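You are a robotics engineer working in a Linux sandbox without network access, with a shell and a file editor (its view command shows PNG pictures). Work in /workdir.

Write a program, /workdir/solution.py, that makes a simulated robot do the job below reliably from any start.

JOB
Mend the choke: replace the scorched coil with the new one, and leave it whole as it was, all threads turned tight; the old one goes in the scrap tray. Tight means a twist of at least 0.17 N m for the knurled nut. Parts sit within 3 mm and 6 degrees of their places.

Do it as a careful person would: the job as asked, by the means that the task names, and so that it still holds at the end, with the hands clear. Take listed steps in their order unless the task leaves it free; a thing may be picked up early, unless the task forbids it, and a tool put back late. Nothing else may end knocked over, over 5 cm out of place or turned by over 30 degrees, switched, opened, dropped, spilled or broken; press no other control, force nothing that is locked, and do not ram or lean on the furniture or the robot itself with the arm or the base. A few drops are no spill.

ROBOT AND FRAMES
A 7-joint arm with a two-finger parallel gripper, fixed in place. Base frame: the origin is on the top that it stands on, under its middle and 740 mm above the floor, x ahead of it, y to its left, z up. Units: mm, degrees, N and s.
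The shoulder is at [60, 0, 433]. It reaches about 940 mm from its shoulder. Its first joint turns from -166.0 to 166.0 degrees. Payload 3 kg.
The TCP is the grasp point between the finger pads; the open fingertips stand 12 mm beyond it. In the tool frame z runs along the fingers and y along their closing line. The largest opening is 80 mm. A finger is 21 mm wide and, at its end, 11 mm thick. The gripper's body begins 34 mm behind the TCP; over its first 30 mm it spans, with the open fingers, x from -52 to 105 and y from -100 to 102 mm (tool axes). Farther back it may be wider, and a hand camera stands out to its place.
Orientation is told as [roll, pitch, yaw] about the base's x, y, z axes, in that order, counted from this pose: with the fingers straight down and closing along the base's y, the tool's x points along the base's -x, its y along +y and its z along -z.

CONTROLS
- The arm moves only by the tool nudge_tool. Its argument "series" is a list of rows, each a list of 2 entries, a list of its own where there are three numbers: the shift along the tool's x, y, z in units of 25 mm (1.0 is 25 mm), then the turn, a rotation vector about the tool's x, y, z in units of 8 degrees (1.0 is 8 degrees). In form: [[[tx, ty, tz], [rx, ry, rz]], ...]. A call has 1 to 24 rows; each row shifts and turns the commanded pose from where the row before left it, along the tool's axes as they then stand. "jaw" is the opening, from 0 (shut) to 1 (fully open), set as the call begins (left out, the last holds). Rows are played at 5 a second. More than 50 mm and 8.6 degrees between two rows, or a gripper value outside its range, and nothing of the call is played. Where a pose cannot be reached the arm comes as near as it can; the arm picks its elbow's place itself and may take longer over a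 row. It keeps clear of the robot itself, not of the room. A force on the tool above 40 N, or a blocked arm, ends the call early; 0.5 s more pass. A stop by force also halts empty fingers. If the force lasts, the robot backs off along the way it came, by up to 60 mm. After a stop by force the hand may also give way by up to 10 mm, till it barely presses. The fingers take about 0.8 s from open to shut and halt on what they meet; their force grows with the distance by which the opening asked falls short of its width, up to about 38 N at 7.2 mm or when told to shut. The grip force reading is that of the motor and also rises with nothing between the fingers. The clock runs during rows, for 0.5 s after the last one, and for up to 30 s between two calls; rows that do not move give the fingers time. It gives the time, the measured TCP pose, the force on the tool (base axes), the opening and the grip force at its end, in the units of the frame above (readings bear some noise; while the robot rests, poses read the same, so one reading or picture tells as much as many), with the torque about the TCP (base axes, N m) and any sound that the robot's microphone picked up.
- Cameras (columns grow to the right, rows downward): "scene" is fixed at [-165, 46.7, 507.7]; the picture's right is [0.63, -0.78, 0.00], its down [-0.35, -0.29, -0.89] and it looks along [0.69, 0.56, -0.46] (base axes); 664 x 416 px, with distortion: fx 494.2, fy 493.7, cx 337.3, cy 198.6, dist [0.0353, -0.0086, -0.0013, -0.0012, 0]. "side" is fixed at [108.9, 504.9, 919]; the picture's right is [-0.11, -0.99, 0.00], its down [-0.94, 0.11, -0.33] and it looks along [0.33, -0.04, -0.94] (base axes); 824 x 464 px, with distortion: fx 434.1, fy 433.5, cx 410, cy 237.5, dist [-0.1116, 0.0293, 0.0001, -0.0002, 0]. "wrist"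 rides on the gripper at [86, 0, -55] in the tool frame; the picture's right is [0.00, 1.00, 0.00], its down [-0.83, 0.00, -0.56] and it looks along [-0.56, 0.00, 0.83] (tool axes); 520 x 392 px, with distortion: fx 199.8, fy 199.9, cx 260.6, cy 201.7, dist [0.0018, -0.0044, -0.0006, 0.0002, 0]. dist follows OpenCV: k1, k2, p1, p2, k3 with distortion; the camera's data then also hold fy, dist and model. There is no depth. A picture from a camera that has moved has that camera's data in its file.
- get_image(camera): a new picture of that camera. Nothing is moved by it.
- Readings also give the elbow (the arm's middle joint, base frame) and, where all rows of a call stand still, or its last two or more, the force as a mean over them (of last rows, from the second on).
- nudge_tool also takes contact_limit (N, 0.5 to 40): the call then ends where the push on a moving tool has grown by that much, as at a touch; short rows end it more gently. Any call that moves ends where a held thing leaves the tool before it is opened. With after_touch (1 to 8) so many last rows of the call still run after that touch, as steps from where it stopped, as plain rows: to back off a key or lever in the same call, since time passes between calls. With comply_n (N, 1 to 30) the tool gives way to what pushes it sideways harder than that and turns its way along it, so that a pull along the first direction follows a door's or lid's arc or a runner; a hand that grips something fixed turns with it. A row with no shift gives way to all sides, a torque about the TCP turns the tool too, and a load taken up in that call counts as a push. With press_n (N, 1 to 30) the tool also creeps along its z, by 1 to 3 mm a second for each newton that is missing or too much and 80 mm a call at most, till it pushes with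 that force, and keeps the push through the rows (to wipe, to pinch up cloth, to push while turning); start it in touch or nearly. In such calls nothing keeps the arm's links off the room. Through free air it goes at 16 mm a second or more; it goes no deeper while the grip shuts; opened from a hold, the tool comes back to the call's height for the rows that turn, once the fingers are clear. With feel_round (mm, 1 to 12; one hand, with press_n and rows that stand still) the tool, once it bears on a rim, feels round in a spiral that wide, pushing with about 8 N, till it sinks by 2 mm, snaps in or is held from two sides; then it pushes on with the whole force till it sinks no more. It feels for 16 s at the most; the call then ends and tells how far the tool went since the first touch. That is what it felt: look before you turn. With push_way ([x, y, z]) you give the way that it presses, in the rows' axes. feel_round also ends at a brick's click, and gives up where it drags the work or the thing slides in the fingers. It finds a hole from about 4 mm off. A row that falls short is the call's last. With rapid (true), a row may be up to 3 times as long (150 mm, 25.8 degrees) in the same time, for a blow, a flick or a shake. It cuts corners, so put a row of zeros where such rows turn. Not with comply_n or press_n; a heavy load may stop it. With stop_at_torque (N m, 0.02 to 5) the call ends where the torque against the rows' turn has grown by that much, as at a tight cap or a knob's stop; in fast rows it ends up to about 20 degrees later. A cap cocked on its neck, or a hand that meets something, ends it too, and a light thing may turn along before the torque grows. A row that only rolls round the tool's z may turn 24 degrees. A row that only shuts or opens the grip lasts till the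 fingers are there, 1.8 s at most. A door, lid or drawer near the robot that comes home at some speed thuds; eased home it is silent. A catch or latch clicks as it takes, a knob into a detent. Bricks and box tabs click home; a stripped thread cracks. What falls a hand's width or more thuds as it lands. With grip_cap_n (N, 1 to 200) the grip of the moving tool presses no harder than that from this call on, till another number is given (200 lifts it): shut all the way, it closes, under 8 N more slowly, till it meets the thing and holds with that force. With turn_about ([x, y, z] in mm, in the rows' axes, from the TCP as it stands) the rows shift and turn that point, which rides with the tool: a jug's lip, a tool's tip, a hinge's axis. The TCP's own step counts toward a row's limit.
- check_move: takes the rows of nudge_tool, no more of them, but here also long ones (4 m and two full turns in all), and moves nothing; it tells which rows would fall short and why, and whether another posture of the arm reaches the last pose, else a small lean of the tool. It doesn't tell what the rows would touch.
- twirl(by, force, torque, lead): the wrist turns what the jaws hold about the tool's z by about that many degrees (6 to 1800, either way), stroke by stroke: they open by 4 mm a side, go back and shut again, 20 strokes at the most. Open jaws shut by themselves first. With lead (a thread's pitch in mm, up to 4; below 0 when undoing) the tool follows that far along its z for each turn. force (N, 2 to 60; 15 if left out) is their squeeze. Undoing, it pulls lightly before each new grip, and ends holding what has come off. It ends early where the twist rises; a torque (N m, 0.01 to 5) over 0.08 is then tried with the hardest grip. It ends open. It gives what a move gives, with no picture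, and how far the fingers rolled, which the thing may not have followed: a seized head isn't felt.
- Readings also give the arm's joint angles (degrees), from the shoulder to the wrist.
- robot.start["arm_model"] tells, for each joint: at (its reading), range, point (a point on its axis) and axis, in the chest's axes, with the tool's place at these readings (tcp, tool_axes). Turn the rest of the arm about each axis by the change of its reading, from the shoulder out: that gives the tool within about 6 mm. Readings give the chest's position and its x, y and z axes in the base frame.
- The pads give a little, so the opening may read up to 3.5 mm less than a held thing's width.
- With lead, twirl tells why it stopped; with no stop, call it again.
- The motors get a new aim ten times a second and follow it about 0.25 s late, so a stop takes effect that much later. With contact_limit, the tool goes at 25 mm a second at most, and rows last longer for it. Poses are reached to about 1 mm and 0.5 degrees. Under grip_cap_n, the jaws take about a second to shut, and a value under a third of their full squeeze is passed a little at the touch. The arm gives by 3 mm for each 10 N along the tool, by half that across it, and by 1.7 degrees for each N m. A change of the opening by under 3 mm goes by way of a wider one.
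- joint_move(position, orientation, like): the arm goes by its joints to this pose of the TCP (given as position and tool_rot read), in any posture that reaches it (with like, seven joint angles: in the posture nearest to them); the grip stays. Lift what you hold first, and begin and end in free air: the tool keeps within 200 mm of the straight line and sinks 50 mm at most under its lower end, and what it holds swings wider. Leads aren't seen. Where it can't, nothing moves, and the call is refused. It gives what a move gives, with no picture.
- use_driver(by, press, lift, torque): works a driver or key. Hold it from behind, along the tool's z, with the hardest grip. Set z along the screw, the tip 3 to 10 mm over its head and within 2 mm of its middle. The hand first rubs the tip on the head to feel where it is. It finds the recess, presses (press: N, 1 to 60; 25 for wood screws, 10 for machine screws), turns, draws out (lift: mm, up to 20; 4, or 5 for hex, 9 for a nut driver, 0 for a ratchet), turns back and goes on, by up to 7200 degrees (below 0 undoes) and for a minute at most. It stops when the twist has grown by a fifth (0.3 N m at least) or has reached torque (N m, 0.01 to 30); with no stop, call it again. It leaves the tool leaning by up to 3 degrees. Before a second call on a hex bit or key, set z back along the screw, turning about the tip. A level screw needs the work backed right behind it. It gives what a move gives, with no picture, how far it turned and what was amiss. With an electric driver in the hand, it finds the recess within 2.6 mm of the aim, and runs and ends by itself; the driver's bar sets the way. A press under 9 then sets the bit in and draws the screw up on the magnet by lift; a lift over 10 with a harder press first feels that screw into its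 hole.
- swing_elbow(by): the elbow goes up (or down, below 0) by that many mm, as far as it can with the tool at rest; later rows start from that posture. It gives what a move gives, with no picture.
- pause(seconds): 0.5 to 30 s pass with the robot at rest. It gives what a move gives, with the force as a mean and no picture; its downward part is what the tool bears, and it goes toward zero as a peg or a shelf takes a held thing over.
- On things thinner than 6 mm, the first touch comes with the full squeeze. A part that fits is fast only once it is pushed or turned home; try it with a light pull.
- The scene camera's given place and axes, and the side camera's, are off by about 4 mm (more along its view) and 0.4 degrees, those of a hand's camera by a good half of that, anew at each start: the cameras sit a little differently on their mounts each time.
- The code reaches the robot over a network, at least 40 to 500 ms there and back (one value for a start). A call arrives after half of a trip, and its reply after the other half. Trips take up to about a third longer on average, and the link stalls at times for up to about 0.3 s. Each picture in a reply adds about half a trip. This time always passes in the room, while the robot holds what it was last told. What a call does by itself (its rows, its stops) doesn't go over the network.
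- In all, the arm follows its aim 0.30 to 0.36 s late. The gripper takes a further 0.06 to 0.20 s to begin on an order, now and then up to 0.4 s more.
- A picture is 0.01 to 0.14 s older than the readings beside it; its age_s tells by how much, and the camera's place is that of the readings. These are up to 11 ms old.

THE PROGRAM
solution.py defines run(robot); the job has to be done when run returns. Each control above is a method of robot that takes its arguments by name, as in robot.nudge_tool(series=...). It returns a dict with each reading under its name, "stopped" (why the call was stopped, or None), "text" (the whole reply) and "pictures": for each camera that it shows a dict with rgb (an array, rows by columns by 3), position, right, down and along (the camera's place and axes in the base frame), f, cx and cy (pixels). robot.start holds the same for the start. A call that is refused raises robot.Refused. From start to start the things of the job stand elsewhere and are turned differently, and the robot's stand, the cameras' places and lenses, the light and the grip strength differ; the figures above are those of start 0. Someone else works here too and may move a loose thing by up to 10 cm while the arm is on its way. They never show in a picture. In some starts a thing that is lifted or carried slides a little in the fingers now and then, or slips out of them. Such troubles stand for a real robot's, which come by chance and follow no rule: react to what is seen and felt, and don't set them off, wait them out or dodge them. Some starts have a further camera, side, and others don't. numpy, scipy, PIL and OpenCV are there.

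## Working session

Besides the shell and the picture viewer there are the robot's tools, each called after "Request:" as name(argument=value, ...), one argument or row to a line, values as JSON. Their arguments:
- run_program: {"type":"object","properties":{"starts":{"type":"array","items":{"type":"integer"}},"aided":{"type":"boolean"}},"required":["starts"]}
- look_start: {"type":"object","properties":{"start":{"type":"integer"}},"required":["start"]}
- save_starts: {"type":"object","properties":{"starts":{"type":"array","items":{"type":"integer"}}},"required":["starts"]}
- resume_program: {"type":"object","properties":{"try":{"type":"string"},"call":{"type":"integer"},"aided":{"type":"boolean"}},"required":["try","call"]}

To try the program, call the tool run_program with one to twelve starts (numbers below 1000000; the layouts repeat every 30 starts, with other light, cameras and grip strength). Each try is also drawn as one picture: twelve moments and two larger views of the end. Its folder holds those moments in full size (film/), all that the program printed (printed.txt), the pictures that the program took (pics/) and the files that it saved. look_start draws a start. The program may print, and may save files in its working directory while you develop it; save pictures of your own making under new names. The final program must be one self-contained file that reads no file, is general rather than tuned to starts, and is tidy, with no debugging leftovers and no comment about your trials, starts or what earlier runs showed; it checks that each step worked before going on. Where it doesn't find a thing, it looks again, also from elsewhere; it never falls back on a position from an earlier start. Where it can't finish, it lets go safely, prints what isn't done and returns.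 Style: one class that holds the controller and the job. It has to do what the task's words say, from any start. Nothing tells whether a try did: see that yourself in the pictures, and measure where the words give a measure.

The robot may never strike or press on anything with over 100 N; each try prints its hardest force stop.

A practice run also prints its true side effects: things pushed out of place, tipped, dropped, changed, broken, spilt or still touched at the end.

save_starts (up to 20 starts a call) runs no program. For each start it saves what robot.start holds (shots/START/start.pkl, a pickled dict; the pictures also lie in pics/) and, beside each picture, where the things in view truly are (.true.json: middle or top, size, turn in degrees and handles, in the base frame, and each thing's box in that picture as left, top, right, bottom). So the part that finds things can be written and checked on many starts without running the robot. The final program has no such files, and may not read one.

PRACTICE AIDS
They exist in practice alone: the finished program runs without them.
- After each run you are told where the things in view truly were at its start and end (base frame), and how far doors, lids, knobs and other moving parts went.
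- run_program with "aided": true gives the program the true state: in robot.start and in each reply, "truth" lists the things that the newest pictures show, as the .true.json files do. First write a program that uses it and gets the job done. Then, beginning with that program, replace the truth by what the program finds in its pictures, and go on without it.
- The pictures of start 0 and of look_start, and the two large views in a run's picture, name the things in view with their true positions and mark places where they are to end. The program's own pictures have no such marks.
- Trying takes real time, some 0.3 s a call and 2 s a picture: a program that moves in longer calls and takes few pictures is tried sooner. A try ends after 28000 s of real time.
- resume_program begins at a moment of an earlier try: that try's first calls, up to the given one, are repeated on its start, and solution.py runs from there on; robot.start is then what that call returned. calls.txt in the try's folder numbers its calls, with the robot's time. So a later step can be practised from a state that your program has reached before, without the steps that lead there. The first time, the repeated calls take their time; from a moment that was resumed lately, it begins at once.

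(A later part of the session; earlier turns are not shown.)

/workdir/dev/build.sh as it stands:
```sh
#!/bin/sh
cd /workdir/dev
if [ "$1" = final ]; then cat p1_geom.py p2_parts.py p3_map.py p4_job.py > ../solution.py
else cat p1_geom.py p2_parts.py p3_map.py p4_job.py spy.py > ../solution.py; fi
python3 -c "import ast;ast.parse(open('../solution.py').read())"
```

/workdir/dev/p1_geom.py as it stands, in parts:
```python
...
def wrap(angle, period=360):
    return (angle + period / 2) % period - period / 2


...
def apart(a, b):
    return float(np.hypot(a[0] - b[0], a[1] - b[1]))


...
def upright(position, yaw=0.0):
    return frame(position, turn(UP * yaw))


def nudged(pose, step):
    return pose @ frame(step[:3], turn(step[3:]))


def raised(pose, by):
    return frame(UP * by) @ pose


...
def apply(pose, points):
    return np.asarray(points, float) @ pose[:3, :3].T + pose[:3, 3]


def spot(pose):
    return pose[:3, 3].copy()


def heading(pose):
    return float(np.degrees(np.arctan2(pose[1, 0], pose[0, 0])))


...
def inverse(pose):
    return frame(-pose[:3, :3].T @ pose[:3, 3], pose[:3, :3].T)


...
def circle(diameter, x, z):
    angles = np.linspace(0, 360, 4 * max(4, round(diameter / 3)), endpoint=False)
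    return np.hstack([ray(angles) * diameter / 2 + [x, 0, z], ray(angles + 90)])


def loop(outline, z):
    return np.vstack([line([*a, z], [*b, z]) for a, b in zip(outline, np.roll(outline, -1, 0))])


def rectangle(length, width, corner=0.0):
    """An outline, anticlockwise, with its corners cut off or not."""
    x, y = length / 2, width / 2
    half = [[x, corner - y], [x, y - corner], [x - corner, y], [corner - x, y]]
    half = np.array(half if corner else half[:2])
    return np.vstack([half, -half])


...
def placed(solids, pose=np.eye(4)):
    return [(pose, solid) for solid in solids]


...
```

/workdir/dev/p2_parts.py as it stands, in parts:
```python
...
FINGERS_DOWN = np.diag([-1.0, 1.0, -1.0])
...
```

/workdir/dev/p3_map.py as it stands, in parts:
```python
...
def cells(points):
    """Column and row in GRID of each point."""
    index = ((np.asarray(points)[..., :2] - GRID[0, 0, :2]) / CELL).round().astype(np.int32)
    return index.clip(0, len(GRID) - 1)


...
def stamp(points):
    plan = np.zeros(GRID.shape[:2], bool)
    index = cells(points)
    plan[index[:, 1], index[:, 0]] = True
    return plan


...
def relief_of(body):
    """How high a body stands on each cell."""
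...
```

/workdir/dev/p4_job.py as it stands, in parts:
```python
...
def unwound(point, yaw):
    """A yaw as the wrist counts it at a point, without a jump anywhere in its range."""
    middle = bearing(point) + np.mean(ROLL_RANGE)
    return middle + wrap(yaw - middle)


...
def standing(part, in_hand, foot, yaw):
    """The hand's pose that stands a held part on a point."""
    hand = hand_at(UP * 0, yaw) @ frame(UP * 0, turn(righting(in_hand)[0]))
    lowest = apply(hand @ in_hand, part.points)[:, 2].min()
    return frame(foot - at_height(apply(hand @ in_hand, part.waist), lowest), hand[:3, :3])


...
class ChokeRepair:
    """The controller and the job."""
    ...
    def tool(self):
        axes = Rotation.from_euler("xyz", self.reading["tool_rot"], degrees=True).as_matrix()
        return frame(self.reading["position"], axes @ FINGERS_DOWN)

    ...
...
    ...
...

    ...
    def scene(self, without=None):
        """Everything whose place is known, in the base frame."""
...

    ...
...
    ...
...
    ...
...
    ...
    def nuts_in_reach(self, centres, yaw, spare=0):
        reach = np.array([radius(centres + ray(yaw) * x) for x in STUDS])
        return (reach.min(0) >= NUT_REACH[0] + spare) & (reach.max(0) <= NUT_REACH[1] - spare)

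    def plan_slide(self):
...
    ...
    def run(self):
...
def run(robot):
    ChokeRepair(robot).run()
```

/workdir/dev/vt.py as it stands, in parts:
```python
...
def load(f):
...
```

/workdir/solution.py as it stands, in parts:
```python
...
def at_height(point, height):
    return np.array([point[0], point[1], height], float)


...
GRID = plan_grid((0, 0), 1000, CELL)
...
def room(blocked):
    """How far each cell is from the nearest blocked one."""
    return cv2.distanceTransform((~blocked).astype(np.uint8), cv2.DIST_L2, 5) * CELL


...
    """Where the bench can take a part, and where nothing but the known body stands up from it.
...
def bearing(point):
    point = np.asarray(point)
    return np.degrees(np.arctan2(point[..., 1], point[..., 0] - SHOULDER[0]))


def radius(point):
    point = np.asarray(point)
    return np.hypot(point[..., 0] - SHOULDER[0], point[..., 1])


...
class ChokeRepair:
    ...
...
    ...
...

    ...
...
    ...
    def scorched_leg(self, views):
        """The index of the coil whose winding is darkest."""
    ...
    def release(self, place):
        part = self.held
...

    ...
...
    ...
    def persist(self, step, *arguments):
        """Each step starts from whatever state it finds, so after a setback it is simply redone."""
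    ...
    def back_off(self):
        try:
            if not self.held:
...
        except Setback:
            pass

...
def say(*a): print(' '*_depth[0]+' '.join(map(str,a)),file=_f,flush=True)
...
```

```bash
        axes = Rotation.from_euler("xyz", self.reading["tool_rot"], degrees=True).as_matrix()
        return frame(self.reading["position"], axes @ FINGERS_DOWN)

    def yaw(self):
        return yaw_of(self.aim)

    def play(self, poses, **options):
        """Take the commanded pose through these poses; False if the arm stopped before the end."""
        for first in range(0, len(poses), 24):
            batch = poses[first:first + 24]
            steps = [inverse(a) @ b for a, b in zip([self.aim, *batch], batch)]
            rows = [[(spot(step) / 25).round(5).tolist(),
                     (turn_between(np.eye(3), step[:3, :3]) / 8).round(5).tolist()] for step in steps]
            self.reading = self.robot.nudge_tool(series=rows, **options)
            short = re.search(r"out of reach\D*(\d+)", self.reading["text"])
            if self.reading["stopped"] or "press_n" in options:
                self.aim, self.doubt = self.tool(), 4.0
            elif short:
                self.aim, self.doubt = batch[int(short.group(1)) - 1], 4.0
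            else:
                self.aim = batch[-1]
                self.doubt += 0.3 * (sum(np.linalg.norm(spot(step)) for step in steps) / 300) ** 2
            self.check_hold()
            if self.reading["stopped"] or short:
                return False
        return True

    def check_hold(self):
        part = self.held
        if part and self.reading["opening"] < self.held_width - 6:
            part.pose, part.place, self.held = self.tool() @ self.in_hand, "lost", None
            raise Setback(f"the {part.name} slipped out of the fingers")

    def sweep(self, poses, **options):
        """Go through poses in free air.  Rows are relative, so the commanded pose is reckoned;
        at the end that reckoning is drawn toward the measured pose."""
        if not self.play(poses, **options):
            raise Setback("the arm was stopped on its way")
        gain = self.doubt / (self.doubt + 1)
        error = inverse(self.aim) @ self.tool()
        self.aim = nudged(self.aim, gain * np.r_[spot(error), turn_between(np.eye(3), error[:3, :3])])
        self.doubt *= 1 - gain

    def move(self, goal, step, **options):
        return self.play(route(self.aim, goal, step), **options)

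    def glide(self, goal, step=45, **options):
        self.sweep(route(self.aim, goal, step), **options)

    def rise(self, height):
        if self.aim[2, 3] < height - 1:
            self.glide(lifted_to(self.aim, height), step=30 if self.held else 45)

    def roll(self, by, lead=0.0, **options):
        """Turn about the fingers (anticlockwise from above), once they have opened or shut;
        lead is a rise at the end."""
        count = max(1, int(np.ceil(abs(by) / 23.9)))
        poses = [nudged(self.aim, [0, 0, 0, 0, 0, -by * (i + 1) / count]) for i in range(count)]
        poses = [self.aim] * ("jaw" in options) + poses
        return self.play(poses + [raised(poses[-1], lead)] * bool(lead), **options)

    def set_jaw(self, opening):
        self.play([self.aim] * 2, jaw=min(opening / 80, 1))

    def lower(self, goal, careful, force=3.0, fine=2.0):
        """Go down to a pose, the last stretch slowly; True if something was touched."""
        brink = raised(goal, careful)
        poses = route(self.aim, brink, 5) if self.aim[2, 3] > brink[2, 3] + 1 else [self.aim]
        return not self.play(poses + route(poses[-1], goal, fine), contact_limit=force)

    def by_joints(self, point, roll):
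        """Go by the joints into a posture with the elbow upright; False if there is no way."""
        towards = float(bearing(point))
        try:
            self.reading = self.robot.joint_move(
                position=point.tolist(), orientation=[0, 0, float(wrap(towards + roll))],
                like=[towards, -15, 0, 145, 0, 50, -roll])
        except self.robot.Refused:
            return False
        self.aim, self.doubt = self.tool(), 1.0
        return True

    def swing(self, point):
        """Go to a point high over the bench; if the stand's mast is in the way, pass inside it."""
        detours = [around(200, bearing(spot(self.aim)) + side, 700) for side in (35, 70, 0, -35, -70)]
        if not self.by_joints(point, -90):
            if not any(self.by_joints(via, -90) and self.by_joints(point, -90) for via in detours):
                raise Setback("the arm finds no way to the bench")

    def least_height(self, goal):
        """OVER_ALL if the way to a pose passes closer to something tall than its ends lie."""
        if self.free is None:
            return 0
        way = look_up(room(~self.free), np.linspace(spot(self.aim), spot(goal), 30))
        return OVER_ALL * (way.min() < min(way[0], way[-1], 100) - 25)

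    def travel(self, goal, **options):
        """Take the empty hand up, across and down to a pose in free air."""
        turning = yaw_of(goal) - self.yaw()
        if apart(spot(self.aim), spot(goal)) > 15 or abs(turning) > 10:
            height = max(OVER_CHOKE, goal[2, 3], self.least_height(goal))
            self.rise(height)
            if abs(turning) > 45:
                low, high = bearing(spot(self.aim)) + np.array(ROLL_RANGE)
                self.roll(np.clip(yaw_of(goal), low, high) - self.yaw())
            self.glide(lifted_to(goal, height), **options)
            if height - goal[2, 3] < 1:
                return
        self.glide(goal, step=30, **options)

    def carry(self, goal, floor=30):
        """Take the held part to just above a pose of the hand, as low as the things on the way
        allow, so that it cannot fall far."""
        relief = np.maximum(spread(self.relief(), 15), floor)
        points = np.vstack([underside(self.held_width, 10), apply(self.in_hand, self.held.points)])
        way = [self.aim, *route(self.aim, goal, 30)]
        need = np.array([hand[2, 3] + overlap(relief, apply(hand, points)) + 12 for hand in way])
        need = np.maximum(maximum_filter1d(need, 3), self.least_height(goal))
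        heights = np.minimum(np.maximum.accumulate(need), np.maximum.accumulate(need[::-1])[::-1])
        poses = [self.aim]
        for hand, height in zip(way, heights):
            poses += route(poses[-1], lifted_to(hand, height), 40)
        self.sweep(poses[1:])

    def nearest_yaw(self, point, yaws):
        yaws = [float(unwound(point, yaw)) for yaw in yaws if roll_left(point, yaw) >= 0]
        return min(yaws, key=lambda yaw: abs(yaw - self.yaw()))

    # ---------------------------------------------------------------------------------- seeing

    def look(self):
        view = view_of(self.robot.get_image(camera="wrist")["pictures"]["wrist"])
        view.tool = self.tool()
        view.camera = view.tool @ self.mount
        mask_hand(view, view.tool, self.reading["opening"])
        return view

    def look_round(self, point, facing):
        """Pictures from one point, with the hand turned to each side that the wrist allows."""
        yaws = sorted(unwound(point, yaw) for yaw in facing + np.arange(0, 360, 90)
                      if roll_left(point, yaw) >= 0)
        views = []
        for yaw in yaws[::1 if self.yaw() < np.mean(yaws) else -1]:
            self.travel(hand_at(point, yaw), jaw=1)
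            views.append(self.look())
        return views

    def reseat_camera(self, step, views):
        self.mount = nudged(self.mount, step)
        for view in views:
            view.camera = view.tool @ self.mount

    def assembly(self, *without):
        """The core and the parts that are on it, in the choke's frame."""
        seated = [part for part in self.parts
                  if part.place == "seat" and not any(part is other for other in without)]
        return placed(CORE) + [(frame(part.seat + UP * part.off), solid)
                               for part in seated for solid in part.solids]

    def seat_of(self, part):
        return self.choke @ frame(part.seat + UP * part.off)

    def loose(self, without=None):
        """The parts that lie about at known places, in the base frame."""
        return [(part.pose, solid) for part in self.parts for solid in part.solids
                if part.place in ("bench", "tray", "astray") and part is not without]

    def scene(self, without=None):
        """Everything whose place is known, in the base frame."""
        return [(self.choke @ pose, solid) for pose, solid in self.assembly(without)] + self.loose(without)

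    def relief(self, without=None):
        return np.maximum(relief_of(self.scene(without)), np.float32(CLUTTER) * ~self.free)

    def search_choke(self, views, centre, reach, mount_slack=(0,) * 6):
        """The best fit of the choke within reach of a point, or None if there is no good one."""
        body = self.assembly()
        poses = candidates(views, body, centre, reach, 3, range(0, 180, 3), 3)
        if self.choke is not None:
            facing = heading(self.choke)
            poses = [self.choke] + [upright(spot(pose), facing + wrap(heading(pose) - facing, 180))
                                    for pose in poses]
        fits = [fit(views, body, pose, (5, 5, 0, 0, 0, 3), (), mount_slack) for pose in poses]
        best = max(fits, key=lambda found: found.score + 0.03 * (found is fits[0]))
        return best if best.score > 0.38 and best.count > 250 else None

    def check_choke(self, view):
        """A setback, and a new study, if the picture does not show the choke where it was."""
        found = self.search_choke([view], spot(self.choke), 125)
        if found is None or np.abs(apply(inverse(self.choke) @ found.pose, STUD_FEET) - STUD_FEET).max() > 2.5:
            self.study_choke()
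            raise Setback("the choke was not where it had been")

    def weigh_up(self, part, views, pose, slack):
        """Fit a part; its score is nil unless enough of it shows, and in the right colour."""
        found = fit(views, placed(part.solids), pose, slack, self.scene(part))
        if found.count < 40 or not part.tint(*colour_at(views, apply(found.pose, part.face))):
            found.score = 0.0
        return found

    def see(self, part, views, centre, reach):
        """Find a part that stands on the bench within reach of a point."""
        tray = part is self.tray
        yaws = [0] if part.round else range(0, 90 if tray else 180, 3)
        poses = candidates(views, placed(part.solids), centre, reach, 3 if tray else 2, yaws, 6)
        poses += [part.pose] * (part.place == "bench")
        slack = (6, 6, 0, 0, 0, 0 if part.round else 4)
        taken = relief_of(self.scene(part)) > 6
        fits = [self.weigh_up(part, views, pose, slack) for pose in poses
                if tray or not look_up(taken, spot(pose))]
        fits = [found for found in fits if found.score > (0.3 if tray else 0.42)]
        if not fits:
            return False
        best = max(fits, key=lambda found: found.score - 0.0007 * min(apart(spot(found.pose), centre), 150))
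        part.pose, part.place = best.pose, "bench"
        return True

    def on_seat(self, part, views):
        slack = (2, 2, 2, 0, 0, 0) if part.round else (2, 2, 2, 0, 2, 1)
        found = self.weigh_up(part, views, self.seat_of(part), slack)
        return found.score > 0.35 and np.linalg.norm(spot(found.pose) - spot(self.seat_of(part))) < 3

    def hunt(self, part):
        """Look for a part from above where it last was, then from further up and further off."""
        part.place = "lost"
        last = spot(part.pose)
        clear = GRID[(room(~self.free) > 100) & (radius(GRID) > 330) & (radius(GRID) < 770)]
        point = clear[np.linalg.norm(clear - at_height(last, 0), axis=1).argmin()]
        views = self.look_round(at_height(point, 165), bearing(point) + 5)
        if not self.see(part, views, last, 200):
            raise RuntimeError(f"the {part.name} is nowhere to be seen")

    def first_bearing(self):
        """Toward the reddest spot in the first pictures, which is likely to be the tray."""
        redness = np.zeros(GRID.shape[:2], np.float32)
        for picture in self.robot.start["pictures"].values():
            view = view_of(picture)
            r, g, _ = sample(view.image, project(view, GRID + UP * 15), border=cv2.BORDER_CONSTANT).T
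            redness += (r > 1.6 * g + 10).T
        redness = cv2.GaussianBlur(redness, (0, 0), 30 / CELL) * (radius(GRID) < 850)
        return float(bearing(GRID.reshape(-1, 3)[redness.argmax()])) if redness.any() else 0.0

    def survey(self):
        """Look all round from above until the choke, the new coil and the tray are found."""
        self.rise(390)
        first = self.first_bearing()
        for towards in np.clip(first + np.array([0, 50, -50, 100, -100]), -100, 95):
            self.swing(around(410, towards, 390))
            views = self.look_round(spot(self.aim), self.yaw())
            self.views += views
            centre = around(500, towards, 0)
            found = self.choke is None and self.search_choke(views, centre, 400, MOUNT_SLACK)
            if found:
                self.choke = found.pose
                self.reseat_camera(found.mount, self.views)
            if self.choke is not None:
                wanted = [part for part in (self.tray, self.new_coil) if part.place == "lost"]
                if all([self.see(part, views, centre, 450) for part in wanted]):
                    return
        raise RuntimeError("the choke, the new coil and the tray were not all found")

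    def study_choke(self):
        """Look at the choke from above and then from several sides: this places it, and the camera
        on the hand.  Parts that were put back may sit a little off, so they are left out."""
        for side in (0, 180, 90):
            point = at_height(spot(self.choke), OVER_ALL)
            self.travel(hand_at(point, self.nearest_yaw(point, self.yaw() + side + np.array([0, 70]))))
            overview = self.look()
            found = self.search_choke([overview], spot(self.choke), 200)
            if found:
                break
        else:
            raise Setback("the choke is not where it was")
        self.choke = found.pose
        views = self.look_round(at_height(spot(self.choke), 175), heading(self.choke))
        put_back = [part for part in self.parts if part.pose is not None and part.place == "seat"]
        covers = [(self.seat_of(part), solid) for part in put_back for solid in part.solids]
        found = fit(views, self.assembly(*put_back), self.choke, (5, 5, 0, 0, 0, 3), covers,
                    MOUNT_SLACK, spans=(14, 8, 4, 2.5))
        if found.score < 0.42:
            raise Setback("the choke does not look the same from all sides")
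        self.choke = found.pose
        self.views += [overview, *views]
        self.reseat_camera(found.mount, self.views)
        return views

    def scorched_leg(self, views):
        """The index of the coil whose winding is darkest."""
        def brightness(coil):
            winding = (ray(np.arange(0, 360, 15))[:, None] * 22 + np.outer([6, 12, 18, 24], UP))
            points = apply(self.choke, winding.reshape(-1, 3) + coil.seat)
            return max(colour_at([view], points[~hidden(points, spot(view.camera), self.scene())])[0]
                       for view in views if abs(wrap(heading(view.tool) - heading(self.choke), 180)) > 45)
        return int(np.argmin([brightness(coil) for coil in self.coils]))

    # -------------------------------------------------------------------------------- planning

    def seat_yaws(self, part):
        """Bars are held lengthwise, and the same way round each time; rings and coils askew,
        which keeps the camera off the studs."""
        point = spot(self.seat_of(part))
        if part.threaded:
            return [float(bearing(point) + ROLL_RANGE[1])]
        for sides in ([part.facing], (35, 145, 215, 325) if part.round else (0, 180)):
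            yaws = [heading(self.choke) + side for side in sides if side is not None]
            yaws = [float(unwound(point, yaw)) for yaw in yaws if roll_left(point, yaw) >= 0]
            if yaws:
                return yaws

    def booked(self, part):
        """The relief, with the other parts' places and the room that the fingers need there."""
        relief = self.relief(part)
        for other in self.parts:
            pose = other.pose if other.place == "bench" else other.park
            if other is not part and other is not self.tray and pose is not None:
                area = stamp(patch(pose, other.length, other.width)) | stamp(patch(pose, 22, other.width + 30))
                relief = np.maximum(relief, area * np.float32(other.height))
        return relief

    def parking_costs(self, part, in_hand, feet, yaw, reliefs):
        """What speaks against standing a part at these points.  One that is not upright yet needs
        room for the hand to lean both ways."""
        hand = standing(part, in_hand, UP * 0, yaw)
        hands = [hand]
        if righting(in_hand)[1] > 5:
            hands += [hand_at(spot(hand), yaw) @ frame(UP * 0, turn([0, pitch, 0])) for pitch in LEAN_RANGE[:, 1]]
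        own = apply(hand @ in_hand, part.points[::4])
        points = np.vstack([own, *(apply(pose, underside(part.width + 14, 12)) for pose in hands)])
        points[:, 2] = np.maximum(points[:, 2] - 3, 0.5)
        cost = np.where(roll_left(feet, yaw) > 12 + 0.5 * np.linalg.norm(lean_of(hand)), 0.0, np.inf)
        for pose in hands:
            cost[overreach(feet + spot(pose), pose[:3, 2]) > 0] = np.inf
        edge = look_up(room(~self.bench), feet[:, None] + own).min(1)
        cost += np.where(edge < 14, np.inf, 3 * np.maximum(45 - edge, 0))
        for price, relief in reliefs:
            left = np.isfinite(cost)
            cost[left] += np.where(overlap(relief, feet[left, None] + points) > 0, price, 0)
        return cost

    def plan_parking(self, part, in_hand, origin, yaws):
        """A clear spot on the bench near the origin, with a clear way to it and little turning."""
        relief = self.booked(part)
        reliefs = [(price, spread(relief, by)) for price, by in ((np.inf, 5), (120, 10), (50, 20))]
        feet = GRID[::2, ::2][(self.bench & (relief == 0))[::2, ::2]]
        feet = feet[(radius(feet) > 330) & (radius(feet) < 750)]
        way = look_up(room(~self.free), np.linspace(origin, feet, 12))
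        cost = np.linalg.norm(feet - at_height(origin, 0), axis=1) + 3 * np.maximum(radius(feet) - 660, 0)
        cost += 4 * np.maximum(min(way[0, 0], 100) - way.min(0), 0)
        best = (np.inf, None)
        for yaw in sorted(yaws[0] + np.arange(0, 360, 15), key=lambda yaw: abs(wrap(yaw - yaws[0]))):
            total = cost + 0.8 * np.min([np.abs(unwound(feet, yaw) - other) for other in yaws], axis=0)
            near = total < best[0]
            if near.any():
                total = total[near] + self.parking_costs(part, in_hand, feet[near], yaw, reliefs)
                if total.min() < best[0]:
                    best = (total.min(), upright(feet[near][total.argmin()], yaw))
        if best[1] is None:
            raise RuntimeError(f"there is no room on the bench for the {part.name}")
        part.park = best[1]

    def plan_grasp(self, part):
        """The grasp that is clear of other things and does most to get the part upright; None if
        there is none."""
        relief = self.relief(part)
        wide, best = spread(relief, 10), (np.inf, None)
        usual = heading(part.park) if part.park is not None else self.yaw()
        fingers = {width: underside(width + 14) for width in (part.width, part.height)}
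        for grasp in grasps(part):
            points = apply(grasp.hand, fingers[grasp.width])
            lift = max(overlap(relief, points) + 1.5, 0)
            tips = grasp.hand[2, 3] + lift - 12 * abs(grasp.hand[2, 2]) - 10 * abs(grasp.hand[2, 0])
            waist = apply(grasp.pose, part.waist + [grasp.shift, 0, 0])[2]
            grasp.hand, yaw = raised(grasp.hand, lift), yaw_of(grasp.hand)
            lean = np.linalg.norm(lean_of(grasp.hand))
            if ((lift > 3.5 if grasp.usual else tips > waist - 1.5) or roll_left(spot(grasp.hand), yaw) < 0.5 * lean
                    or overreach(spot(grasp.hand), grasp.hand[:3, 2]) > 0):
                continue
            cost = (2 * righting(inverse(grasp.hand) @ grasp.pose)[1] + 40 * (not grasp.usual) + 0.3 * lean
                    + 0.5 * abs(grasp.shift) + 20 * (overlap(wide, points) > lift) + 0.04 * abs(wrap(yaw - usual))
                    + sum(25 for hand in part.tried if np.abs(hand - grasp.hand)[:3, :3].max() < 0.2))
            if cost < best[0]:
                best = (cost, grasp)
        return best[1]

    def nuts_in_reach(self, centres, yaw, spare=0):
        reach = np.array([radius(centres + ray(yaw) * x) for x in STUDS])
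        return (reach.min(0) >= NUT_REACH[0] + spare) & (reach.max(0) <= NUT_REACH[1] - spare)

    def plan_slide(self):
        """Two poses of the choke, after a swing about one end and after a straight shift, that
        bring both nuts within reach by a short and clear way."""
        low, high = room(~self.bench | (relief_of(self.loose()) > 0)), room(~self.free)
        rim = loop(rectangle(240, 84), 0)[::3, :3]
        least = min(look_up(low, apply(self.choke, rim)).min(), 14)
        best = (np.inf, None)
        for end, twist in product((-120, 120), range(-60, 61, 10)):
            swing = [pivoted(self.choke, [end, 0, 0], UP * twist * share) for share in np.linspace(0, 1, 6)]
            origin, facing = spot(swing[-1]), heading(swing[-1])
            goals = plan_grid(origin, 160, 8).reshape(-1, 3)
            goals = goals[self.nuts_in_reach(goals, facing, 12)]
            if len(goals) and all(look_up(low, apply(pose, rim)).min() >= least for pose in swing):
                left = np.array([look_up(low, share * (goals - origin)[:, None] + apply(swing[-1], rim)).min(1)
                                 for share in (0.2, 0.4, 0.6, 0.8, 1)])
                headroom = np.min([look_up(high, goals + ray(facing) * x) for x in STUDS], axis=0)
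                cost = (np.linalg.norm(goals - origin, axis=1) + 2.5 * abs(twist) + 30 * bool(twist)
                        + 2 * np.maximum(30 - left[-1], 0) + 4 * np.maximum(60 - headroom, 0))
                cost[left.min(0) < least] = np.inf
                if cost.min() < best[0]:
                    best = (cost.min(), [swing[-1], upright(goals[cost.argmin()], facing)])
        if best[1] is None:
            raise RuntimeError("there is no room to bring the nuts within reach")
        return best[1]

    # -------------------------------------------------------------------------------- handling

    def haul(self, way, along):
        """Slide the whole choke through these poses by one place on its clamp bar, taking some of
        its weight."""
        grips = [frame([along, 0, 94], turn(UP * side) @ FINGERS_DOWN) for side in (0, 180)]
        grip = max(grips, key=lambda grip: min(
            10, *(roll_left(spot(pose @ grip), yaw_of(pose @ grip)) for pose in way))
            - 0.01 * abs(yaw_of(way[0] @ grip) - self.yaw()))
        self.travel(lifted_to(way[0] @ grip, 160), jaw=0.55)
        self.check_choke(self.look())
        self.glide(raised(way[0] @ grip, 30), step=20)
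        if self.lower(way[0] @ grip, 6, force=6, fine=4):
            raise Setback("the fingers met something beside the clamp bar")
        self.set_jaw(0)
        if abs(self.reading["opening"] - 24) > 4:
            raise Setback("the fingers missed the clamp bar")
        gripped, poses = self.tool(), route(self.aim, raised(way[0] @ grip, 9), 3)
        for pose in way[1:]:
            poses += route(poses[-1], raised(pose @ grip, 9), 6)
        self.play(poses)
        self.move(lifted_to(self.aim, 94), 3)
        moved = self.tool() @ inverse(gripped) @ self.choke
        self.choke = upright(at_height(spot(moved), 0), heading(moved))
        self.set_jaw(44)
        self.rise(160)
        self.study_choke()

    def slide(self, goal):
        """Swing the choke by the end that has further to go, and then shift it by its middle."""
        twist = wrap(heading(goal) - heading(self.choke))
        if abs(twist) > 4:
            ways = np.linalg.norm(apply(goal, STUD_FEET) - apply(self.choke, STUD_FEET), axis=1)
            side = np.sign(ways[1] - ways[0])
            self.haul([pivoted(self.choke, [-120 * side, 0, 0], UP * by)
                       for by in np.linspace(0, twist + np.sign(twist), 9)], 65 * side)
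        shift = spot(goal) - spot(self.choke)
        if np.linalg.norm(shift) > 6:
            way = [self.choke, frame(shift + 4 * shift / np.linalg.norm(shift)) @ self.choke]
            reach = {x: radius([apply(pose, [x, 0, 0]) for pose in way]) for x in range(-45, 46, 15)}
            self.haul(way, min(reach, key=lambda x: abs(x) + 10 * np.abs(reach[x] - reach[x].clip(320, 765)).sum()))

    def bring_in_reach(self):
        if not self.nuts_in_reach(spot(self.choke), heading(self.choke)):
            for goal in self.plan_slide():
                self.trail.append(self.choke)
                self.slide(goal)
            if not self.nuts_in_reach(spot(self.choke), heading(self.choke)):
                raise Setback("the choke did not slide all the way")

    def slide_back(self):
        """Return the choke along the way it came."""
        while len(self.trail) > 1:
            self.slide(self.trail[-1])
            self.trail.pop()
        for home in self.trail * 3:
            self.slide(home)
        if any(apart(spot(self.choke), spot(home)) > 25 for home in self.trail):
            raise Setback("the choke did not slide all the way")

    def close_on(self, part, hand, width):
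        """Go down round a part and grip it."""
        self.glide(raised(hand, 24 if part.round else 18), step=20)
        if self.lower(hand, 4, force=5) and self.aim[2, 3] > hand[2, 3] + 3:
            raise Setback(f"the fingers came down on something at the {part.name}")
        self.set_jaw(0)
        if not -3 < self.reading["opening"] - width < 1.8:
            raise Setback(f"the fingers did not close on the {part.name}")

    def take(self, part, hand, pose):
        """Note how a part lies in the hand; the pads have centred and squared it."""
        self.in_hand = inverse(hand) @ pose
        self.in_hand[::2, 3] = spot(inverse(self.tool()) @ pose)[::2]
        self.held, self.held_width, part.place = part, self.reading["opening"], "hand"

    def release(self, place):
        part = self.held
        part.pose, part.place, self.held = self.tool() @ self.in_hand, place, None
        self.set_jaw(self.held_width + 14)

    def foot_height(self):
        return apply(self.tool() @ self.in_hand, self.held.points)[:, 2].min()

    def reach_for_seated(self, part, yaw):
        """Hover over a part on the choke, check that all is in place, and grip it."""
        pose = upright(spot(self.seat_of(part)), yaw)
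        self.travel(lifted_to(pose @ part.grip, 160), jaw=(part.width + 14) / 80)
        self.check_choke(self.look())
        self.close_on(part, pose @ part.grip, part.width)
        return pose

    def lift_off(self, part):
        wanted = unwound(spot(part.park), heading(part.park)) if part.park is not None else self.yaw()
        yaw = min(self.seat_yaws(part), key=lambda yaw: abs(yaw - wanted))
        pose = self.reach_for_seated(part, yaw)
        self.take(part, pose @ part.grip, pose)
        part.facing = round(yaw - heading(self.choke))
        if not self.move(raised(self.aim, part.entry - part.seat[2] + 8), 5, contact_limit=20):
            raise Setback(f"the {part.name} is stuck")

    def nut_is_fast(self):
        """Try the gripped nut with a light pull, and go back if it holds."""
        start = self.aim
        self.move(raised(start, 4), 2)
        self.play([self.aim] * 3)
        fast = self.reading.get("mean force", self.reading["force"])[2] < -3.5
        if fast:
            self.move(start, 4)
        return fast

    def unscrew(self, nut):
        stroke = np.ptp(ROLL_RANGE)
        yaw = self.seat_yaws(nut)[0] - stroke
        self.reach_for_seated(nut, yaw)
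        for _ in range(14):
            self.roll(stroke, lead=min(stroke / 360, THREAD - nut.off), jaw=0)
            nut.off = min(nut.off + stroke / 360, THREAD)
            if abs(self.reading["opening"] - nut.width) > 3:
                raise Setback("the fingers lost the nut")
            if nut.off == THREAD and not self.nut_is_fast():
                self.take(nut, self.tool(), self.tool() @ inverse(nut.grip))
                self.glide(raised(self.aim, 10), step=5)
                return
            self.roll(yaw - self.yaw(), jaw=(nut.width + 12) / 80)
        raise RuntimeError("a nut does not come off")

    def pick_up(self, part):
        """Look at a loose part from close by, and again if it has moved; then take it."""
        for _ in range(4):
            grasp = self.plan_grasp(part)
            if grasp is None:
                raise RuntimeError(f"the fingers cannot get at the {part.name}")
            self.travel(raised(grasp.hand, 85), jaw=(grasp.width + 14) / 80)
            if not self.see(part, [self.look()], spot(grasp.pose), 130):
                part.place = "lost"
                raise Setback(f"the {part.name} had moved")
            pose = min(alike(part, part.pose), key=lambda pose: np.abs(pose - grasp.pose)[:3, :3].max())
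            if part.round:
                pose = frame(spot(pose), grasp.pose[:3, :3])
            change = pose @ inverse(grasp.pose)
            if apart(spot(pose), spot(grasp.pose)) < 12 and abs(heading(change)) < 8:
                part.tried.append(grasp.hand)
                self.close_on(part, change @ grasp.hand, grasp.width)
                self.take(part, change @ grasp.hand, pose)
                part.tried.pop()
                return
        raise Setback(f"the {part.name} does not stay in its place")

    def take_up(self, part):
        """Get a part into the fingers, wherever it is."""
        if part.place == "lost":
            self.hunt(part)
        if part.place == "seat":
            self.unscrew(part) if part.threaded else self.lift_off(part)
        elif part.place != "hand":
            self.pick_up(part)

    def held_as_usual(self):
        error = self.held.grip @ self.in_hand
        return tilt(error) < 3 and np.abs(spot(error)).max() < 4.5

    def set_down(self, foot, yaw):
        """Lower the held part until it stands; True if that is at the expected height."""
        goal = standing(self.held, self.in_hand, foot, yaw)
        if self.aim[2, 3] > goal[2, 3] + 50:
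            self.glide(raised(goal, 42), step=20)
        return self.lower(raised(goal, -8), 17) and abs(self.foot_height() - foot[2]) < 10

    def set_aside(self):
        """Stand the held part on the bench; a setback if it needs another grip to get upright."""
        part, left = self.held, righting(self.in_hand)[1]
        reliefs = [(np.inf, self.booked(part))]
        if part.park is None or np.isinf(self.parking_costs(
                part, self.in_hand, spot(part.park)[None], heading(part.park), reliefs)[0]):
            self.plan_parking(part, self.in_hand, spot(self.aim), [self.yaw()])
        foot, yaw = spot(part.park), heading(part.park)
        self.carry(standing(part, self.in_hand, foot, yaw))
        if not self.set_down(foot, yaw):
            self.bench &= ~stamp(patch(part.park, part.length, part.width))
            raise Setback(f"the bench is not clear for the {part.name}")
        self.release("bench" if left < 5 else "lost")
        if left >= 5:
            raise Setback(f"the {part.name} may not be upright yet")
        part.pose = upright(at_height(spot(part.pose), 0), heading(part.pose))

    def is_down(self):
        """Whether the held part is on its seat.  One that seems a little high may only have slid
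        in the fingers, which a picture tells."""
        part, seat = self.held, self.seat_of(self.held)
        high = self.foot_height() - seat[2, 3]
        if not 3 < high < 10:
            return abs(high) <= 3
        views = [self.look()]
        down, up = (fit(views, placed(part.solids), pose, (1, 1, 0.7, 0, 0, 0.3), self.scene(), spans=(4, 2.5))
                    for pose in (seat, lifted_to(seat, part.entry)))
        return down.score > max(up.score, 0.3)

    def insert(self):
        """Put the held part over its posts and down on its seat."""
        part = self.held
        part.off = THREAD * part.threaded
        foot = spot(self.seat_of(part))
        yaw = min(self.seat_yaws(part), key=lambda yaw: abs(yaw - self.yaw()))
        self.carry(standing(part, self.in_hand, foot, yaw))
        for along, across, twist in ATTEMPTS[:3 if part.round else None]:
            goal = standing(part, self.in_hand, foot + ray(yaw) * along + ray(yaw + 90) * across, yaw + twist)
            entry = raised(goal, part.entry - foot[2])
            self.glide(raised(entry, 10), step=10)
            touched = self.lower(raised(entry, -4), 10, force=2, fine=1)
            if not touched or self.foot_height() < part.entry - 2.5:
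                touched = self.lower(raised(goal, -5), 12, force=6)
            if not touched:
                break
            if part.round and self.foot_height() > foot[2] + 3:
                self.play([self.aim] * 2, press_n=8, feel_round=4)
            if self.is_down():
                return
            self.glide(lifted_to(self.aim, entry[2, 3] + 10), step=5)
        self.set_aside()
        self.study_choke()
        raise Setback(f"the {part.name} does not go over its posts")

    def turn_nut(self, nut, turns):
        """Run the gripped nut down by so many turns, taking a new grip where the wrist's range ends."""
        goal = nut.off - turns
        while nut.off > goal + 0.01:
            low, high = bearing(spot(self.aim)) + np.array(ROLL_RANGE)
            by = min((nut.off - goal) * 360, high - low)
            if self.yaw() - low < by - 1:
                self.roll(30 * ((high - self.yaw() + 1) // 30), jaw=(nut.width + 12) / 80)
                by = min(by, self.yaw() - low + 1)
            before = self.yaw()
            self.roll(-by, lead=-by / 360, jaw=0)
            if abs(self.reading["opening"] - nut.width) > 3 or before - self.yaw() < 1:
                raise Setback("the fingers lost the nut")
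            nut.off -= (before - self.yaw()) / 360

    def creep(self, nut, twist):
        """Turn the gripped nut on in small steps until it has twice resisted with this twist, or
        until the pads only slip on it."""
        felt = [0.0]
        while sum(np.array(felt) > twist) < 2 and sum(np.array(felt) > 0.21) < 14:
            if len(felt) > 150:
                raise RuntimeError("a nut does not get tight")
            if self.yaw() - bearing(spot(self.aim)) < ROLL_RANGE[0] + 8:
                self.roll(270, lead=-0.5, jaw=(nut.width + 12) / 80)
                self.set_jaw(0)
            step = 7 if felt[-1] < 0.1 else 3
            self.roll(-step)
            nut.off = max(nut.off - step / 360, 0)
            felt.append(self.reading["torque"][2])

    # ------------------------------------------------------------------------------------- job

    def persist(self, step, *arguments):
        """Each step starts from whatever state it finds, so after a setback it is simply redone."""
        for _ in range(14):
            try:
                return step(*arguments)
            except Setback as setback:
                reason = setback
                self.back_off()
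        raise RuntimeError(reason)

    def back_off(self):
        try:
            if not self.held:
                self.set_jaw(max(self.reading["opening"] + 14, 40))
            self.rise(OVER_CHOKE + 20)
        except Setback:
            pass

    def fetch(self, part):
        """Get a part into the fingers in the usual way, with a new grip if need be."""
        self.take_up(part)
        if not self.held_as_usual():
            self.set_aside()
            raise Setback(f"the {part.name} needs a new grip")

    def take_off(self, part):
        self.take_up(part)
        self.set_aside()

    def scrap(self, coil):
        self.fetch(coil)
        for _ in range(3):
            middle = spot(self.tray.pose)
            foot = around(np.clip(300, radius(middle), radius(middle) + 18), bearing(middle), 4)
            relief = spread(self.relief(self.tray), 15)
            hands = [reachable(standing(coil, self.in_hand, foot, yaw)) for yaw in self.yaw() + np.arange(0, 360, 15)
                     if roll_left(foot, yaw) > 10]
            hand = min(hands, key=lambda hand: abs(yaw_of(hand) - self.yaw())
                       + 20 * max(overlap(relief, apply(hand, underside(58, 10))), 0))
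            self.carry(hand, floor=70)
            if not self.see(self.tray, [self.look()], middle, 130):
                self.set_aside()
                self.hunt(self.tray)
                raise Setback("the tray had moved")
            if apart(spot(self.tray.pose), middle) < 6:
                if not self.set_down(foot, yaw_of(hand)):
                    raise Setback("the coil did not reach the tray's floor")
                self.release("tray")
                coil.park = None
                return
        raise Setback("the tray does not stay in its place")

    def put_on(self, part):
        self.fetch(part)
        self.insert()
        if part.threaded:
            part.place, self.held = "seat", None
            self.turn_nut(part, THREAD - 0.3)
            if not self.nut_is_fast():
                self.take(part, self.tool(), self.tool() @ inverse(part.grip))
                raise Setback("the nut has not caught its thread")
            self.set_jaw(part.width + 14)
        else:
            self.release("seat")
            self.rise(160)
            if not self.on_seat(part, [self.look()]):
                part.place = "lost"
                raise Setback(f"the {part.name} is not on its seat")
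        part.park = None

    def tighten(self, nut, twist):
        self.reach_for_seated(nut, self.seat_yaws(nut)[0])
        self.creep(nut, twist)
        self.set_jaw(nut.width + 14)

    def steps(self):
        """The job, step by step; each is named before it is done."""
        yield "finding the choke, the new coil and the tray"
        self.persist(self.survey)
        leg = self.scorched_leg(self.persist(self.study_choke))
        self.bench, self.free = map_bench(self.views, self.scene(), spot(self.choke))
        old_coil, ring = self.coils[leg], self.rings[leg]
        old_coil.name, self.new_coil.seat = "scorched coil", old_coil.seat
        yield "bringing both nuts within reach"
        self.persist(self.bring_in_reach)
        for part in (*self.bars, ring, *self.nuts):
            self.plan_parking(part, inverse(part.grip), spot(self.seat_of(part)), self.seat_yaws(part))
        for part in (*self.nuts, *self.bars, ring):
            yield f"taking off the {part.name}"
            self.persist(self.take_off, part)
        yield "putting the scorched coil in the tray"
        self.persist(self.scrap, old_coil)
        self.persist(self.study_choke)
        for part in (self.new_coil, ring, *reversed(self.bars), *self.nuts):
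            yield f"putting on the {part.name}"
            self.persist(self.put_on, part)
        yield "tightening the nuts"
        first, second = self.nuts
        for nut, twist in ((second, 0.12), (first, TIGHT), (second, TIGHT), (first, TIGHT - 0.04)):
            self.persist(self.tighten, nut, twist)
        yield "sliding the choke back to its place"
        self.persist(self.slide_back)

    def let_go(self):
        """Put down what is held, open the fingers and lift them clear."""
        if self.held:
            self.set_aside()
        self.back_off()
        self.rise(260)

    def run(self):
        doing = None
        try:
            for doing in self.steps():
                pass
            print("The choke is mended and the scorched coil is in the tray.")
        except (RuntimeError, self.robot.Refused) as trouble:
            print(f"Not done: {doing}, and all that follows it: {trouble}.")
        try:
            self.persist(self.let_go)
        except (RuntimeError, self.robot.Refused) as trouble:
            print(f"The hand could not be put safely away: {trouble}.")


def run(robot):
    ChokeRepair(robot).run()
E
python3 - <<'E'
p='/workdir/dev/p1_geom.py'; s=open(p).read()
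s=s.replace("import re\n","import re\nfrom itertools import product\n").replace("from scipy.spatial","from scipy.ndimage import maximum_filter1d\nfrom scipy.spatial")
open(p,'w').write(s)
p='/workdir/dev/p3_map.py'; s=open(p).read()
s=s.replace("def map_bench(views, body, footprint, inside):","def map_bench(views, body, inside):").replace("distance = room(footprint)","distance = room(relief_of(body) > 0)")
open(p,'w').write(s)
p='/workdir/dev/spy.py'; s=open(p).read()
a=s.index("        elif name=='see_held'"); b=s.index("        elif name=='plan_parking'")
s=s[:a]+"        elif name in('on_seat','is_down'): say('  =',r,_sc)\n        elif name=='plan_grasp': say('  =',r and (spot(r.hand),round(yaw_of(r.hand)),lean_of(r.hand),r.usual,r.shift,r.width,round(righting(inverse(r.hand)@r.pose)[1])))\n"+s[b:]
s=s.replace("see_seated see_held hunt over_choke","on_seat is_down plan_grasp haul drag locate hunt")
s=s.replace("'parts':[(p.name,p.place,p.pose) for p in j.parts]","'parts':[(p.name,p.place,p.pose,p.off) for p in j.parts]")
open(p,'w').write(s)
E
dev/build.sh && python3 -m pyflakes solution.py 2>&1 | head
```

```text
python3.13: No module named pyflakes
```

```bash
cd /workdir && cat > dev/mock.py <<'E'
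# offline planning tests with a kinematic fake robot
import pickle,time,glob,sys,numpy as np
exec(open('/workdir/dev/p1_geom.py').read()+open('/workdir/dev/p2_parts.py').read()+open('/workdir/dev/p3_map.py').read()+open('/workdir/dev/p4_job.py').read())
np.set_printoptions(suppress=True,precision=1,linewidth=200)
class Fake:
    Refused=ValueError
    def __init__(s,start): s.start=start; s.rows=0; s.path=[]
    def nudge_tool(s,series,**k):
        for t,r in series:
            assert np.linalg.norm(t)<=2 and np.linalg.norm(r)<=3
            s.T=nudged(s.T,np.r_[np.array(t)*25,np.array(r)*8]); s.rows+=1; s.path.append(spot(s.T))
        return dict(position=spot(s.T),tool_rot=Rotation.from_matrix(s.T[:3,:3]@FINGERS_DOWN).as_euler('xyz',degrees=True),text='',stopped=None,opening=80)
def setup(run):
    n=int(run.split('start')[1]); st=pickle.load(open(f'/workdir/shots/{n%30}/start.pkl','rb'))
    j=ChokeRepair(Fake(st)); j.robot.T=j.tool(); m=np.load(f'/workdir/runs/{run}/map.npz'); j.bench,j.free=m['bench'],m['free']
    L=pickle.load(open(f'/workdir/runs/{run}/log.pkl','rb')); e=[e for e in L if e['choke'] is not None and e['parts'][-1][2] is not None and e['parts'][-2][2] is not None][2]
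    j.choke=e['choke']; j.new_coil.pose,j.tray.pose=e['parts'][-2][2],e['parts'][-1][2]; j.new_coil.place=j.tray.place='bench'
    return j
def picture(j,extra=()):
    im=np.zeros(j.bench.shape+(3,),np.uint8); im[j.free]=(70,70,70); im[j.bench]+=np.uint8([0,70,0])
    im[relief_of(j.scene())>0]=(0,0,255)
    for p in j.parts:
        if p.park is not None: im[relief_of(placed(p.solids,p.park))>0]=(0,255,255); im[stamp(apply(p.park,[[-x,0,0] for x in range(60,100,3)]))]=(255,120,0)
    for pts in extra: im[stamp(pts)]=(255,255,255)
    cv2.circle(im,(212,200),156,(255,255,0),1); c=cells(spot(j.choke)*.8)
    return cv2.resize(cv2.copyMakeBorder(im,80,80,80,80,0)[c[1]:c[1]+160,c[0]:c[0]+160][::-1],None,fx=2,fy=2,interpolation=0)
E
cat > /tmp/t1.py <<'E'
exec(open('/workdir/dev/mock.py').read())
ims=[]
for s in (0,1,2,3,4,5,6,7,8,9,10):
    j=setup(f'013_start{s}'); t=time.time(); home=j.choke
    if not j.nuts_in_reach(spot(j.choke),heading(j.choke)):
        a,b=j.plan_slide(); print(s,'slide twist',round(wrap(heading(a)-heading(home))),'shift',spot(b)-spot(a)); j.choke=b
    out=[]
    for p in (*j.bars,j.rings[1],*j.nuts):
        j.plan_parking(p,inverse(p.grip),spot(j.seat_of(p)),j.seat_yaws(p))
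    t1=time.time()-t
    for p in (*j.nuts,*j.bars,j.rings[1]):
        yaw=min(j.seat_yaws(p),key=lambda y:abs(y-unwound(spot(p.park),heading(p.park))))
        j.aim=j.robot.T=raised(upright(spot(j.seat_of(p)),yaw)@p.grip,p.entry-p.seat[2]+8); j.held,j.in_hand,j.held_width,p.place=p,inverse(p.grip),p.width,'hand'
        j.robot.rows=0; j.carry(standing(p,j.in_hand,spot(p.park),heading(p.park))); out.append((round(apart(spot(p.park),spot(j.seat_of(p)))),j.robot.rows,round(j.aim[2,3])))
        p.pose,p.place,j.held=p.park,'bench',None
    t=time.time(); g=[j.plan_grasp(p) for p in (j.new_coil,j.rings[1],*j.bars,*j.nuts)]
    print(s,'%.1fs %.1fs'%(t1,time.time()-t),out,[x and x.usual for x in g])
    ims.append(picture(j,[apply(home,loop(rectangle(240,84),0)[:,:3])]))
ims.append(0*ims[0]); cv2.imwrite('/tmp/a.png',np.vstack([np.hstack(ims[i:i+4]) for i in (0,4,8)]))
E
python3 /tmp/t1.py
```

```text
0 slide twist 0 shift [-48. -48.   0.]
0 5.0s 4.4s [(199, 10, 58), (201, 12, 58), (159, 8, 92), (349, 15, 56), (401, 16, 75), (168, 9, 80)] [True, True, True, True, True, True, True]
1 3.1s 2.6s [(101, 10, 80), (102, 14, 83), (151, 8, 70), (175, 8, 92), (233, 11, 84), (89, 7, 92)] [True, True, True, True, True, True, True]
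2 2.1s 4.0s [(174, 10, 58), (223, 10, 57), (151, 8, 70), (180, 8, 92), (345, 18, 330), (91, 7, 56)] [True, True, True, True, True, True, True]
3 slide twist 0 shift [-24. -56.   0.]
3 3.9s 2.8s [(235, 11, 58), (251, 11, 58), (143, 9, 70), (306, 13, 56), (364, 15, 56), (233, 10, 56)] [True, True, True, True, True, True, True]
4 slide twist 0 shift [120.   8.   0.]
4 4.5s 4.1s [(78, 18, 68), (147, 11, 84), (144, 9, 70), (132, 8, 60), (206, 12, 60), (131, 7, 56)] [True, True, True, True, True, True, True]
5 slide twist 0 shift [-16. -16.   0.]
5 4.0s 3.3s [(228, 11, 57), (120, 14, 80), (152, 8, 70), (310, 14, 60), (311, 12, 56), (147, 7, 80)] [True, True, True, True, True, True, True]
6 slide twist 20 shift [-40. -64.   0.]
6 2.8s 4.0s [(252, 12, 58), (330, 14, 58), (161, 9, 56), (244, 11, 56), (311, 12, 56), (92, 7, 58)] [True, True, True, True, True, True, True]
7 2.8s 3.5s [(125, 10, 76), (119, 9, 71), (147, 8, 70), (195, 9, 83), (280, 12, 56), (91, 7, 58)] [True, True, True, True, True, True, True]
8 4.2s 3.7s [(107, 21, 84), (207, 10, 58), (141, 9, 70), (311, 13, 60), (212, 10, 56), (110, 7, 56)] [True, True, True, True, True, True, True]
9 slide twist 30 shift [-48. -56.   0.]
9 4.2s 3.3s [(387, 16, 58), (209, 11, 58), (167, 9, 56), (311, 13, 60), (367, 15, 56), (92, 7, 58)] [True, True, True, True, True, True, True]
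10 slide twist 0 shift [-48. -64.   0.]
10 3.9s 3.9s [(264, 11, 58), (184, 10, 58), (144, 8, 70), (306, 13, 60), (331, 14, 56), (100, 6, 92)] [True, True, True, True, True, True, True]
```

View /tmp/a.png

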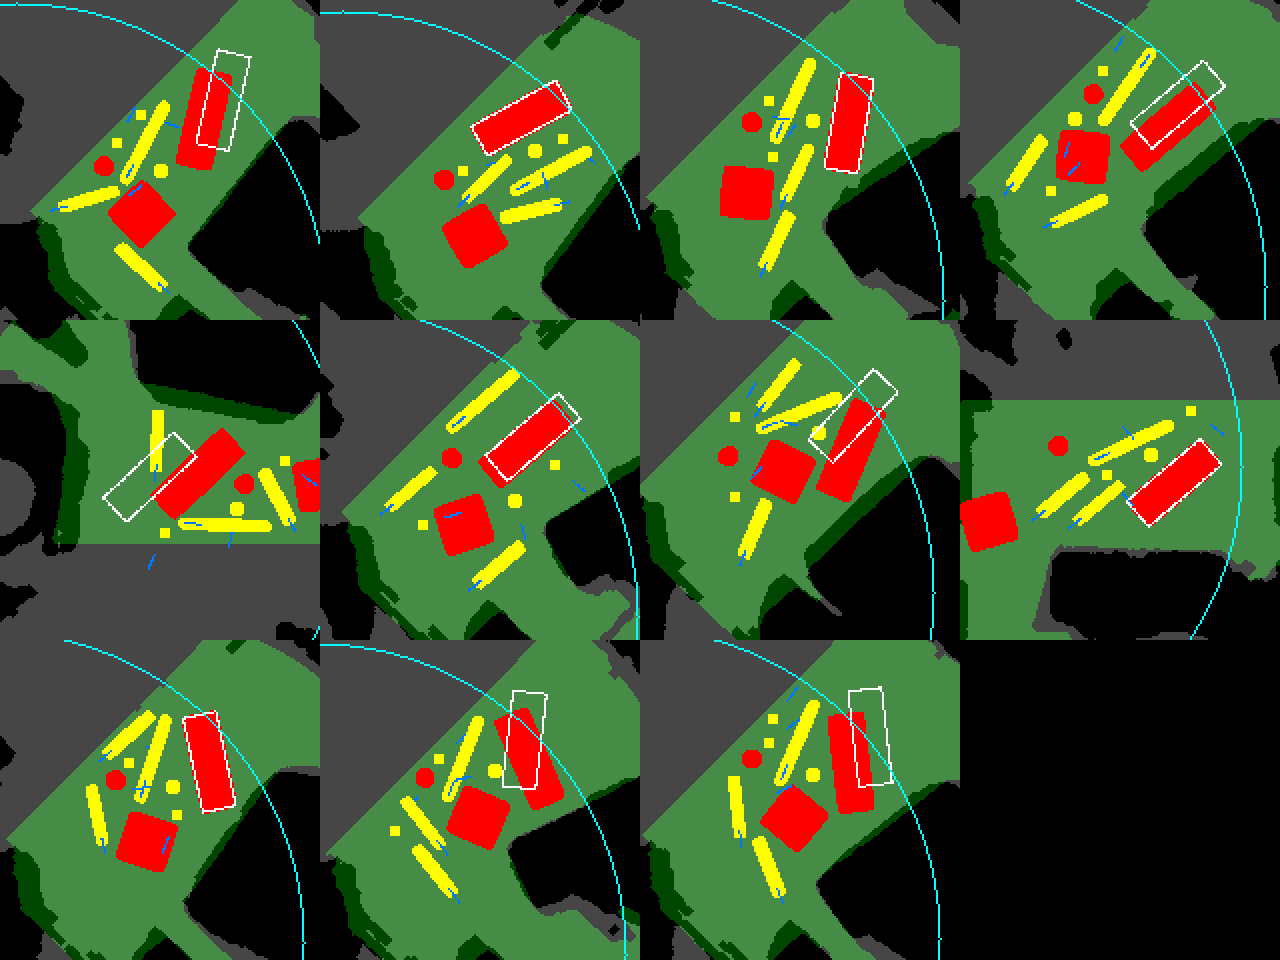

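```bash
cd /workdir && cat > dev/exp_drop.py <<'E'

# ---- data collection: drop every part somewhere on its way, look round, go on
def _steps(self):
    rng=np.random.default_rng(int(abs(self.reading['position'][0])*10))
    yield 'survey'
    self.persist(self.survey)
    leg = self.scorched_leg(self.persist(self.study_choke))
    self.bench, self.free = map_bench(self.views, self.scene(), spot(self.choke))
    old_coil, ring = self.coils[leg], self.rings[leg]
    old_coil.name, self.new_coil.seat = "scorched coil", old_coil.seat
    self.persist(self.bring_in_reach)
    for part in (*self.bars, ring, *self.nuts):
        self.plan_parking(part, inverse(part.grip), spot(self.seat_of(part)), self.seat_yaws(part))
    for part in (*self.nuts,*self.bars,ring,old_coil,self.new_coil):
        yield part.name
        try:
            self.take_up(part)
            if part is self.new_coil: goal=standing(part,self.in_hand,spot(self.seat_of(part)),self.seat_yaws(part)[0])
            elif part is old_coil: goal=standing(part,self.in_hand,spot(self.tray.pose),self.yaw())
            else: goal=standing(part,self.in_hand,spot(part.park),heading(part.park))
            keep=self.sweep; got=[]; self.sweep=lambda poses,**k: got.extend(poses); self.carry(goal); del self.sweep
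            d=np.array([apart(spot(p),spot(self.seat_of(part))) for p in got]); want=rng.choice([rng.uniform(10,60),rng.uniform(30,120),rng.uniform(60,200)])
            k=int(np.abs(d-want).argmin()); self.sweep(got[:k+1])
            amount=rng.uniform(-25,25,3)*[1,1,0] if part.round else rng.uniform(-6,6,3)
            self.glide(raised(nudged(self.aim,np.r_[rng.uniform(-10,10,2),0,amount]),14))
            self.release('lost')
        except Setback:
            if part.place!='lost': self.back_off(); part.place='gone'; self.held=None; continue
        self.back_off()
        last=spot(part.pose)
        clear = GRID[(room(~self.free) > 100) & (radius(GRID) > 330) & (radius(GRID) < 770)]
        point = clear[np.linalg.norm(clear - at_height(last, 0), axis=1).argmin()]
        n=len(_log); self.look_round(at_height(point, 165), bearing(point) + 5)
        for e in _log[n:]: e['lost']=[i for i,p in enumerate(self.parts) if p is part][0]
        part.place='gone'
        T=[t for e in _log[n:] for t in e['truth'] if t['name']==part.name and 'centre' in t]
        if part is ring: T=[t for t in T if min(np.linalg.norm(t['centre']-apply(self.choke,[x,0,61.5])) for x in (-60,60))>5]
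        say('DROP',part.name,'from',apply(inverse(self.choke),last),'to',sorted({(tuple(apply(inverse(self.choke),t['centre']).round().tolist()),t['tilt']) for t in T})[:3])
ChokeRepair.steps=_steps
E
dev/build.sh; cat dev/exp_drop.py >> solution.py
```

```text
(no output)
```

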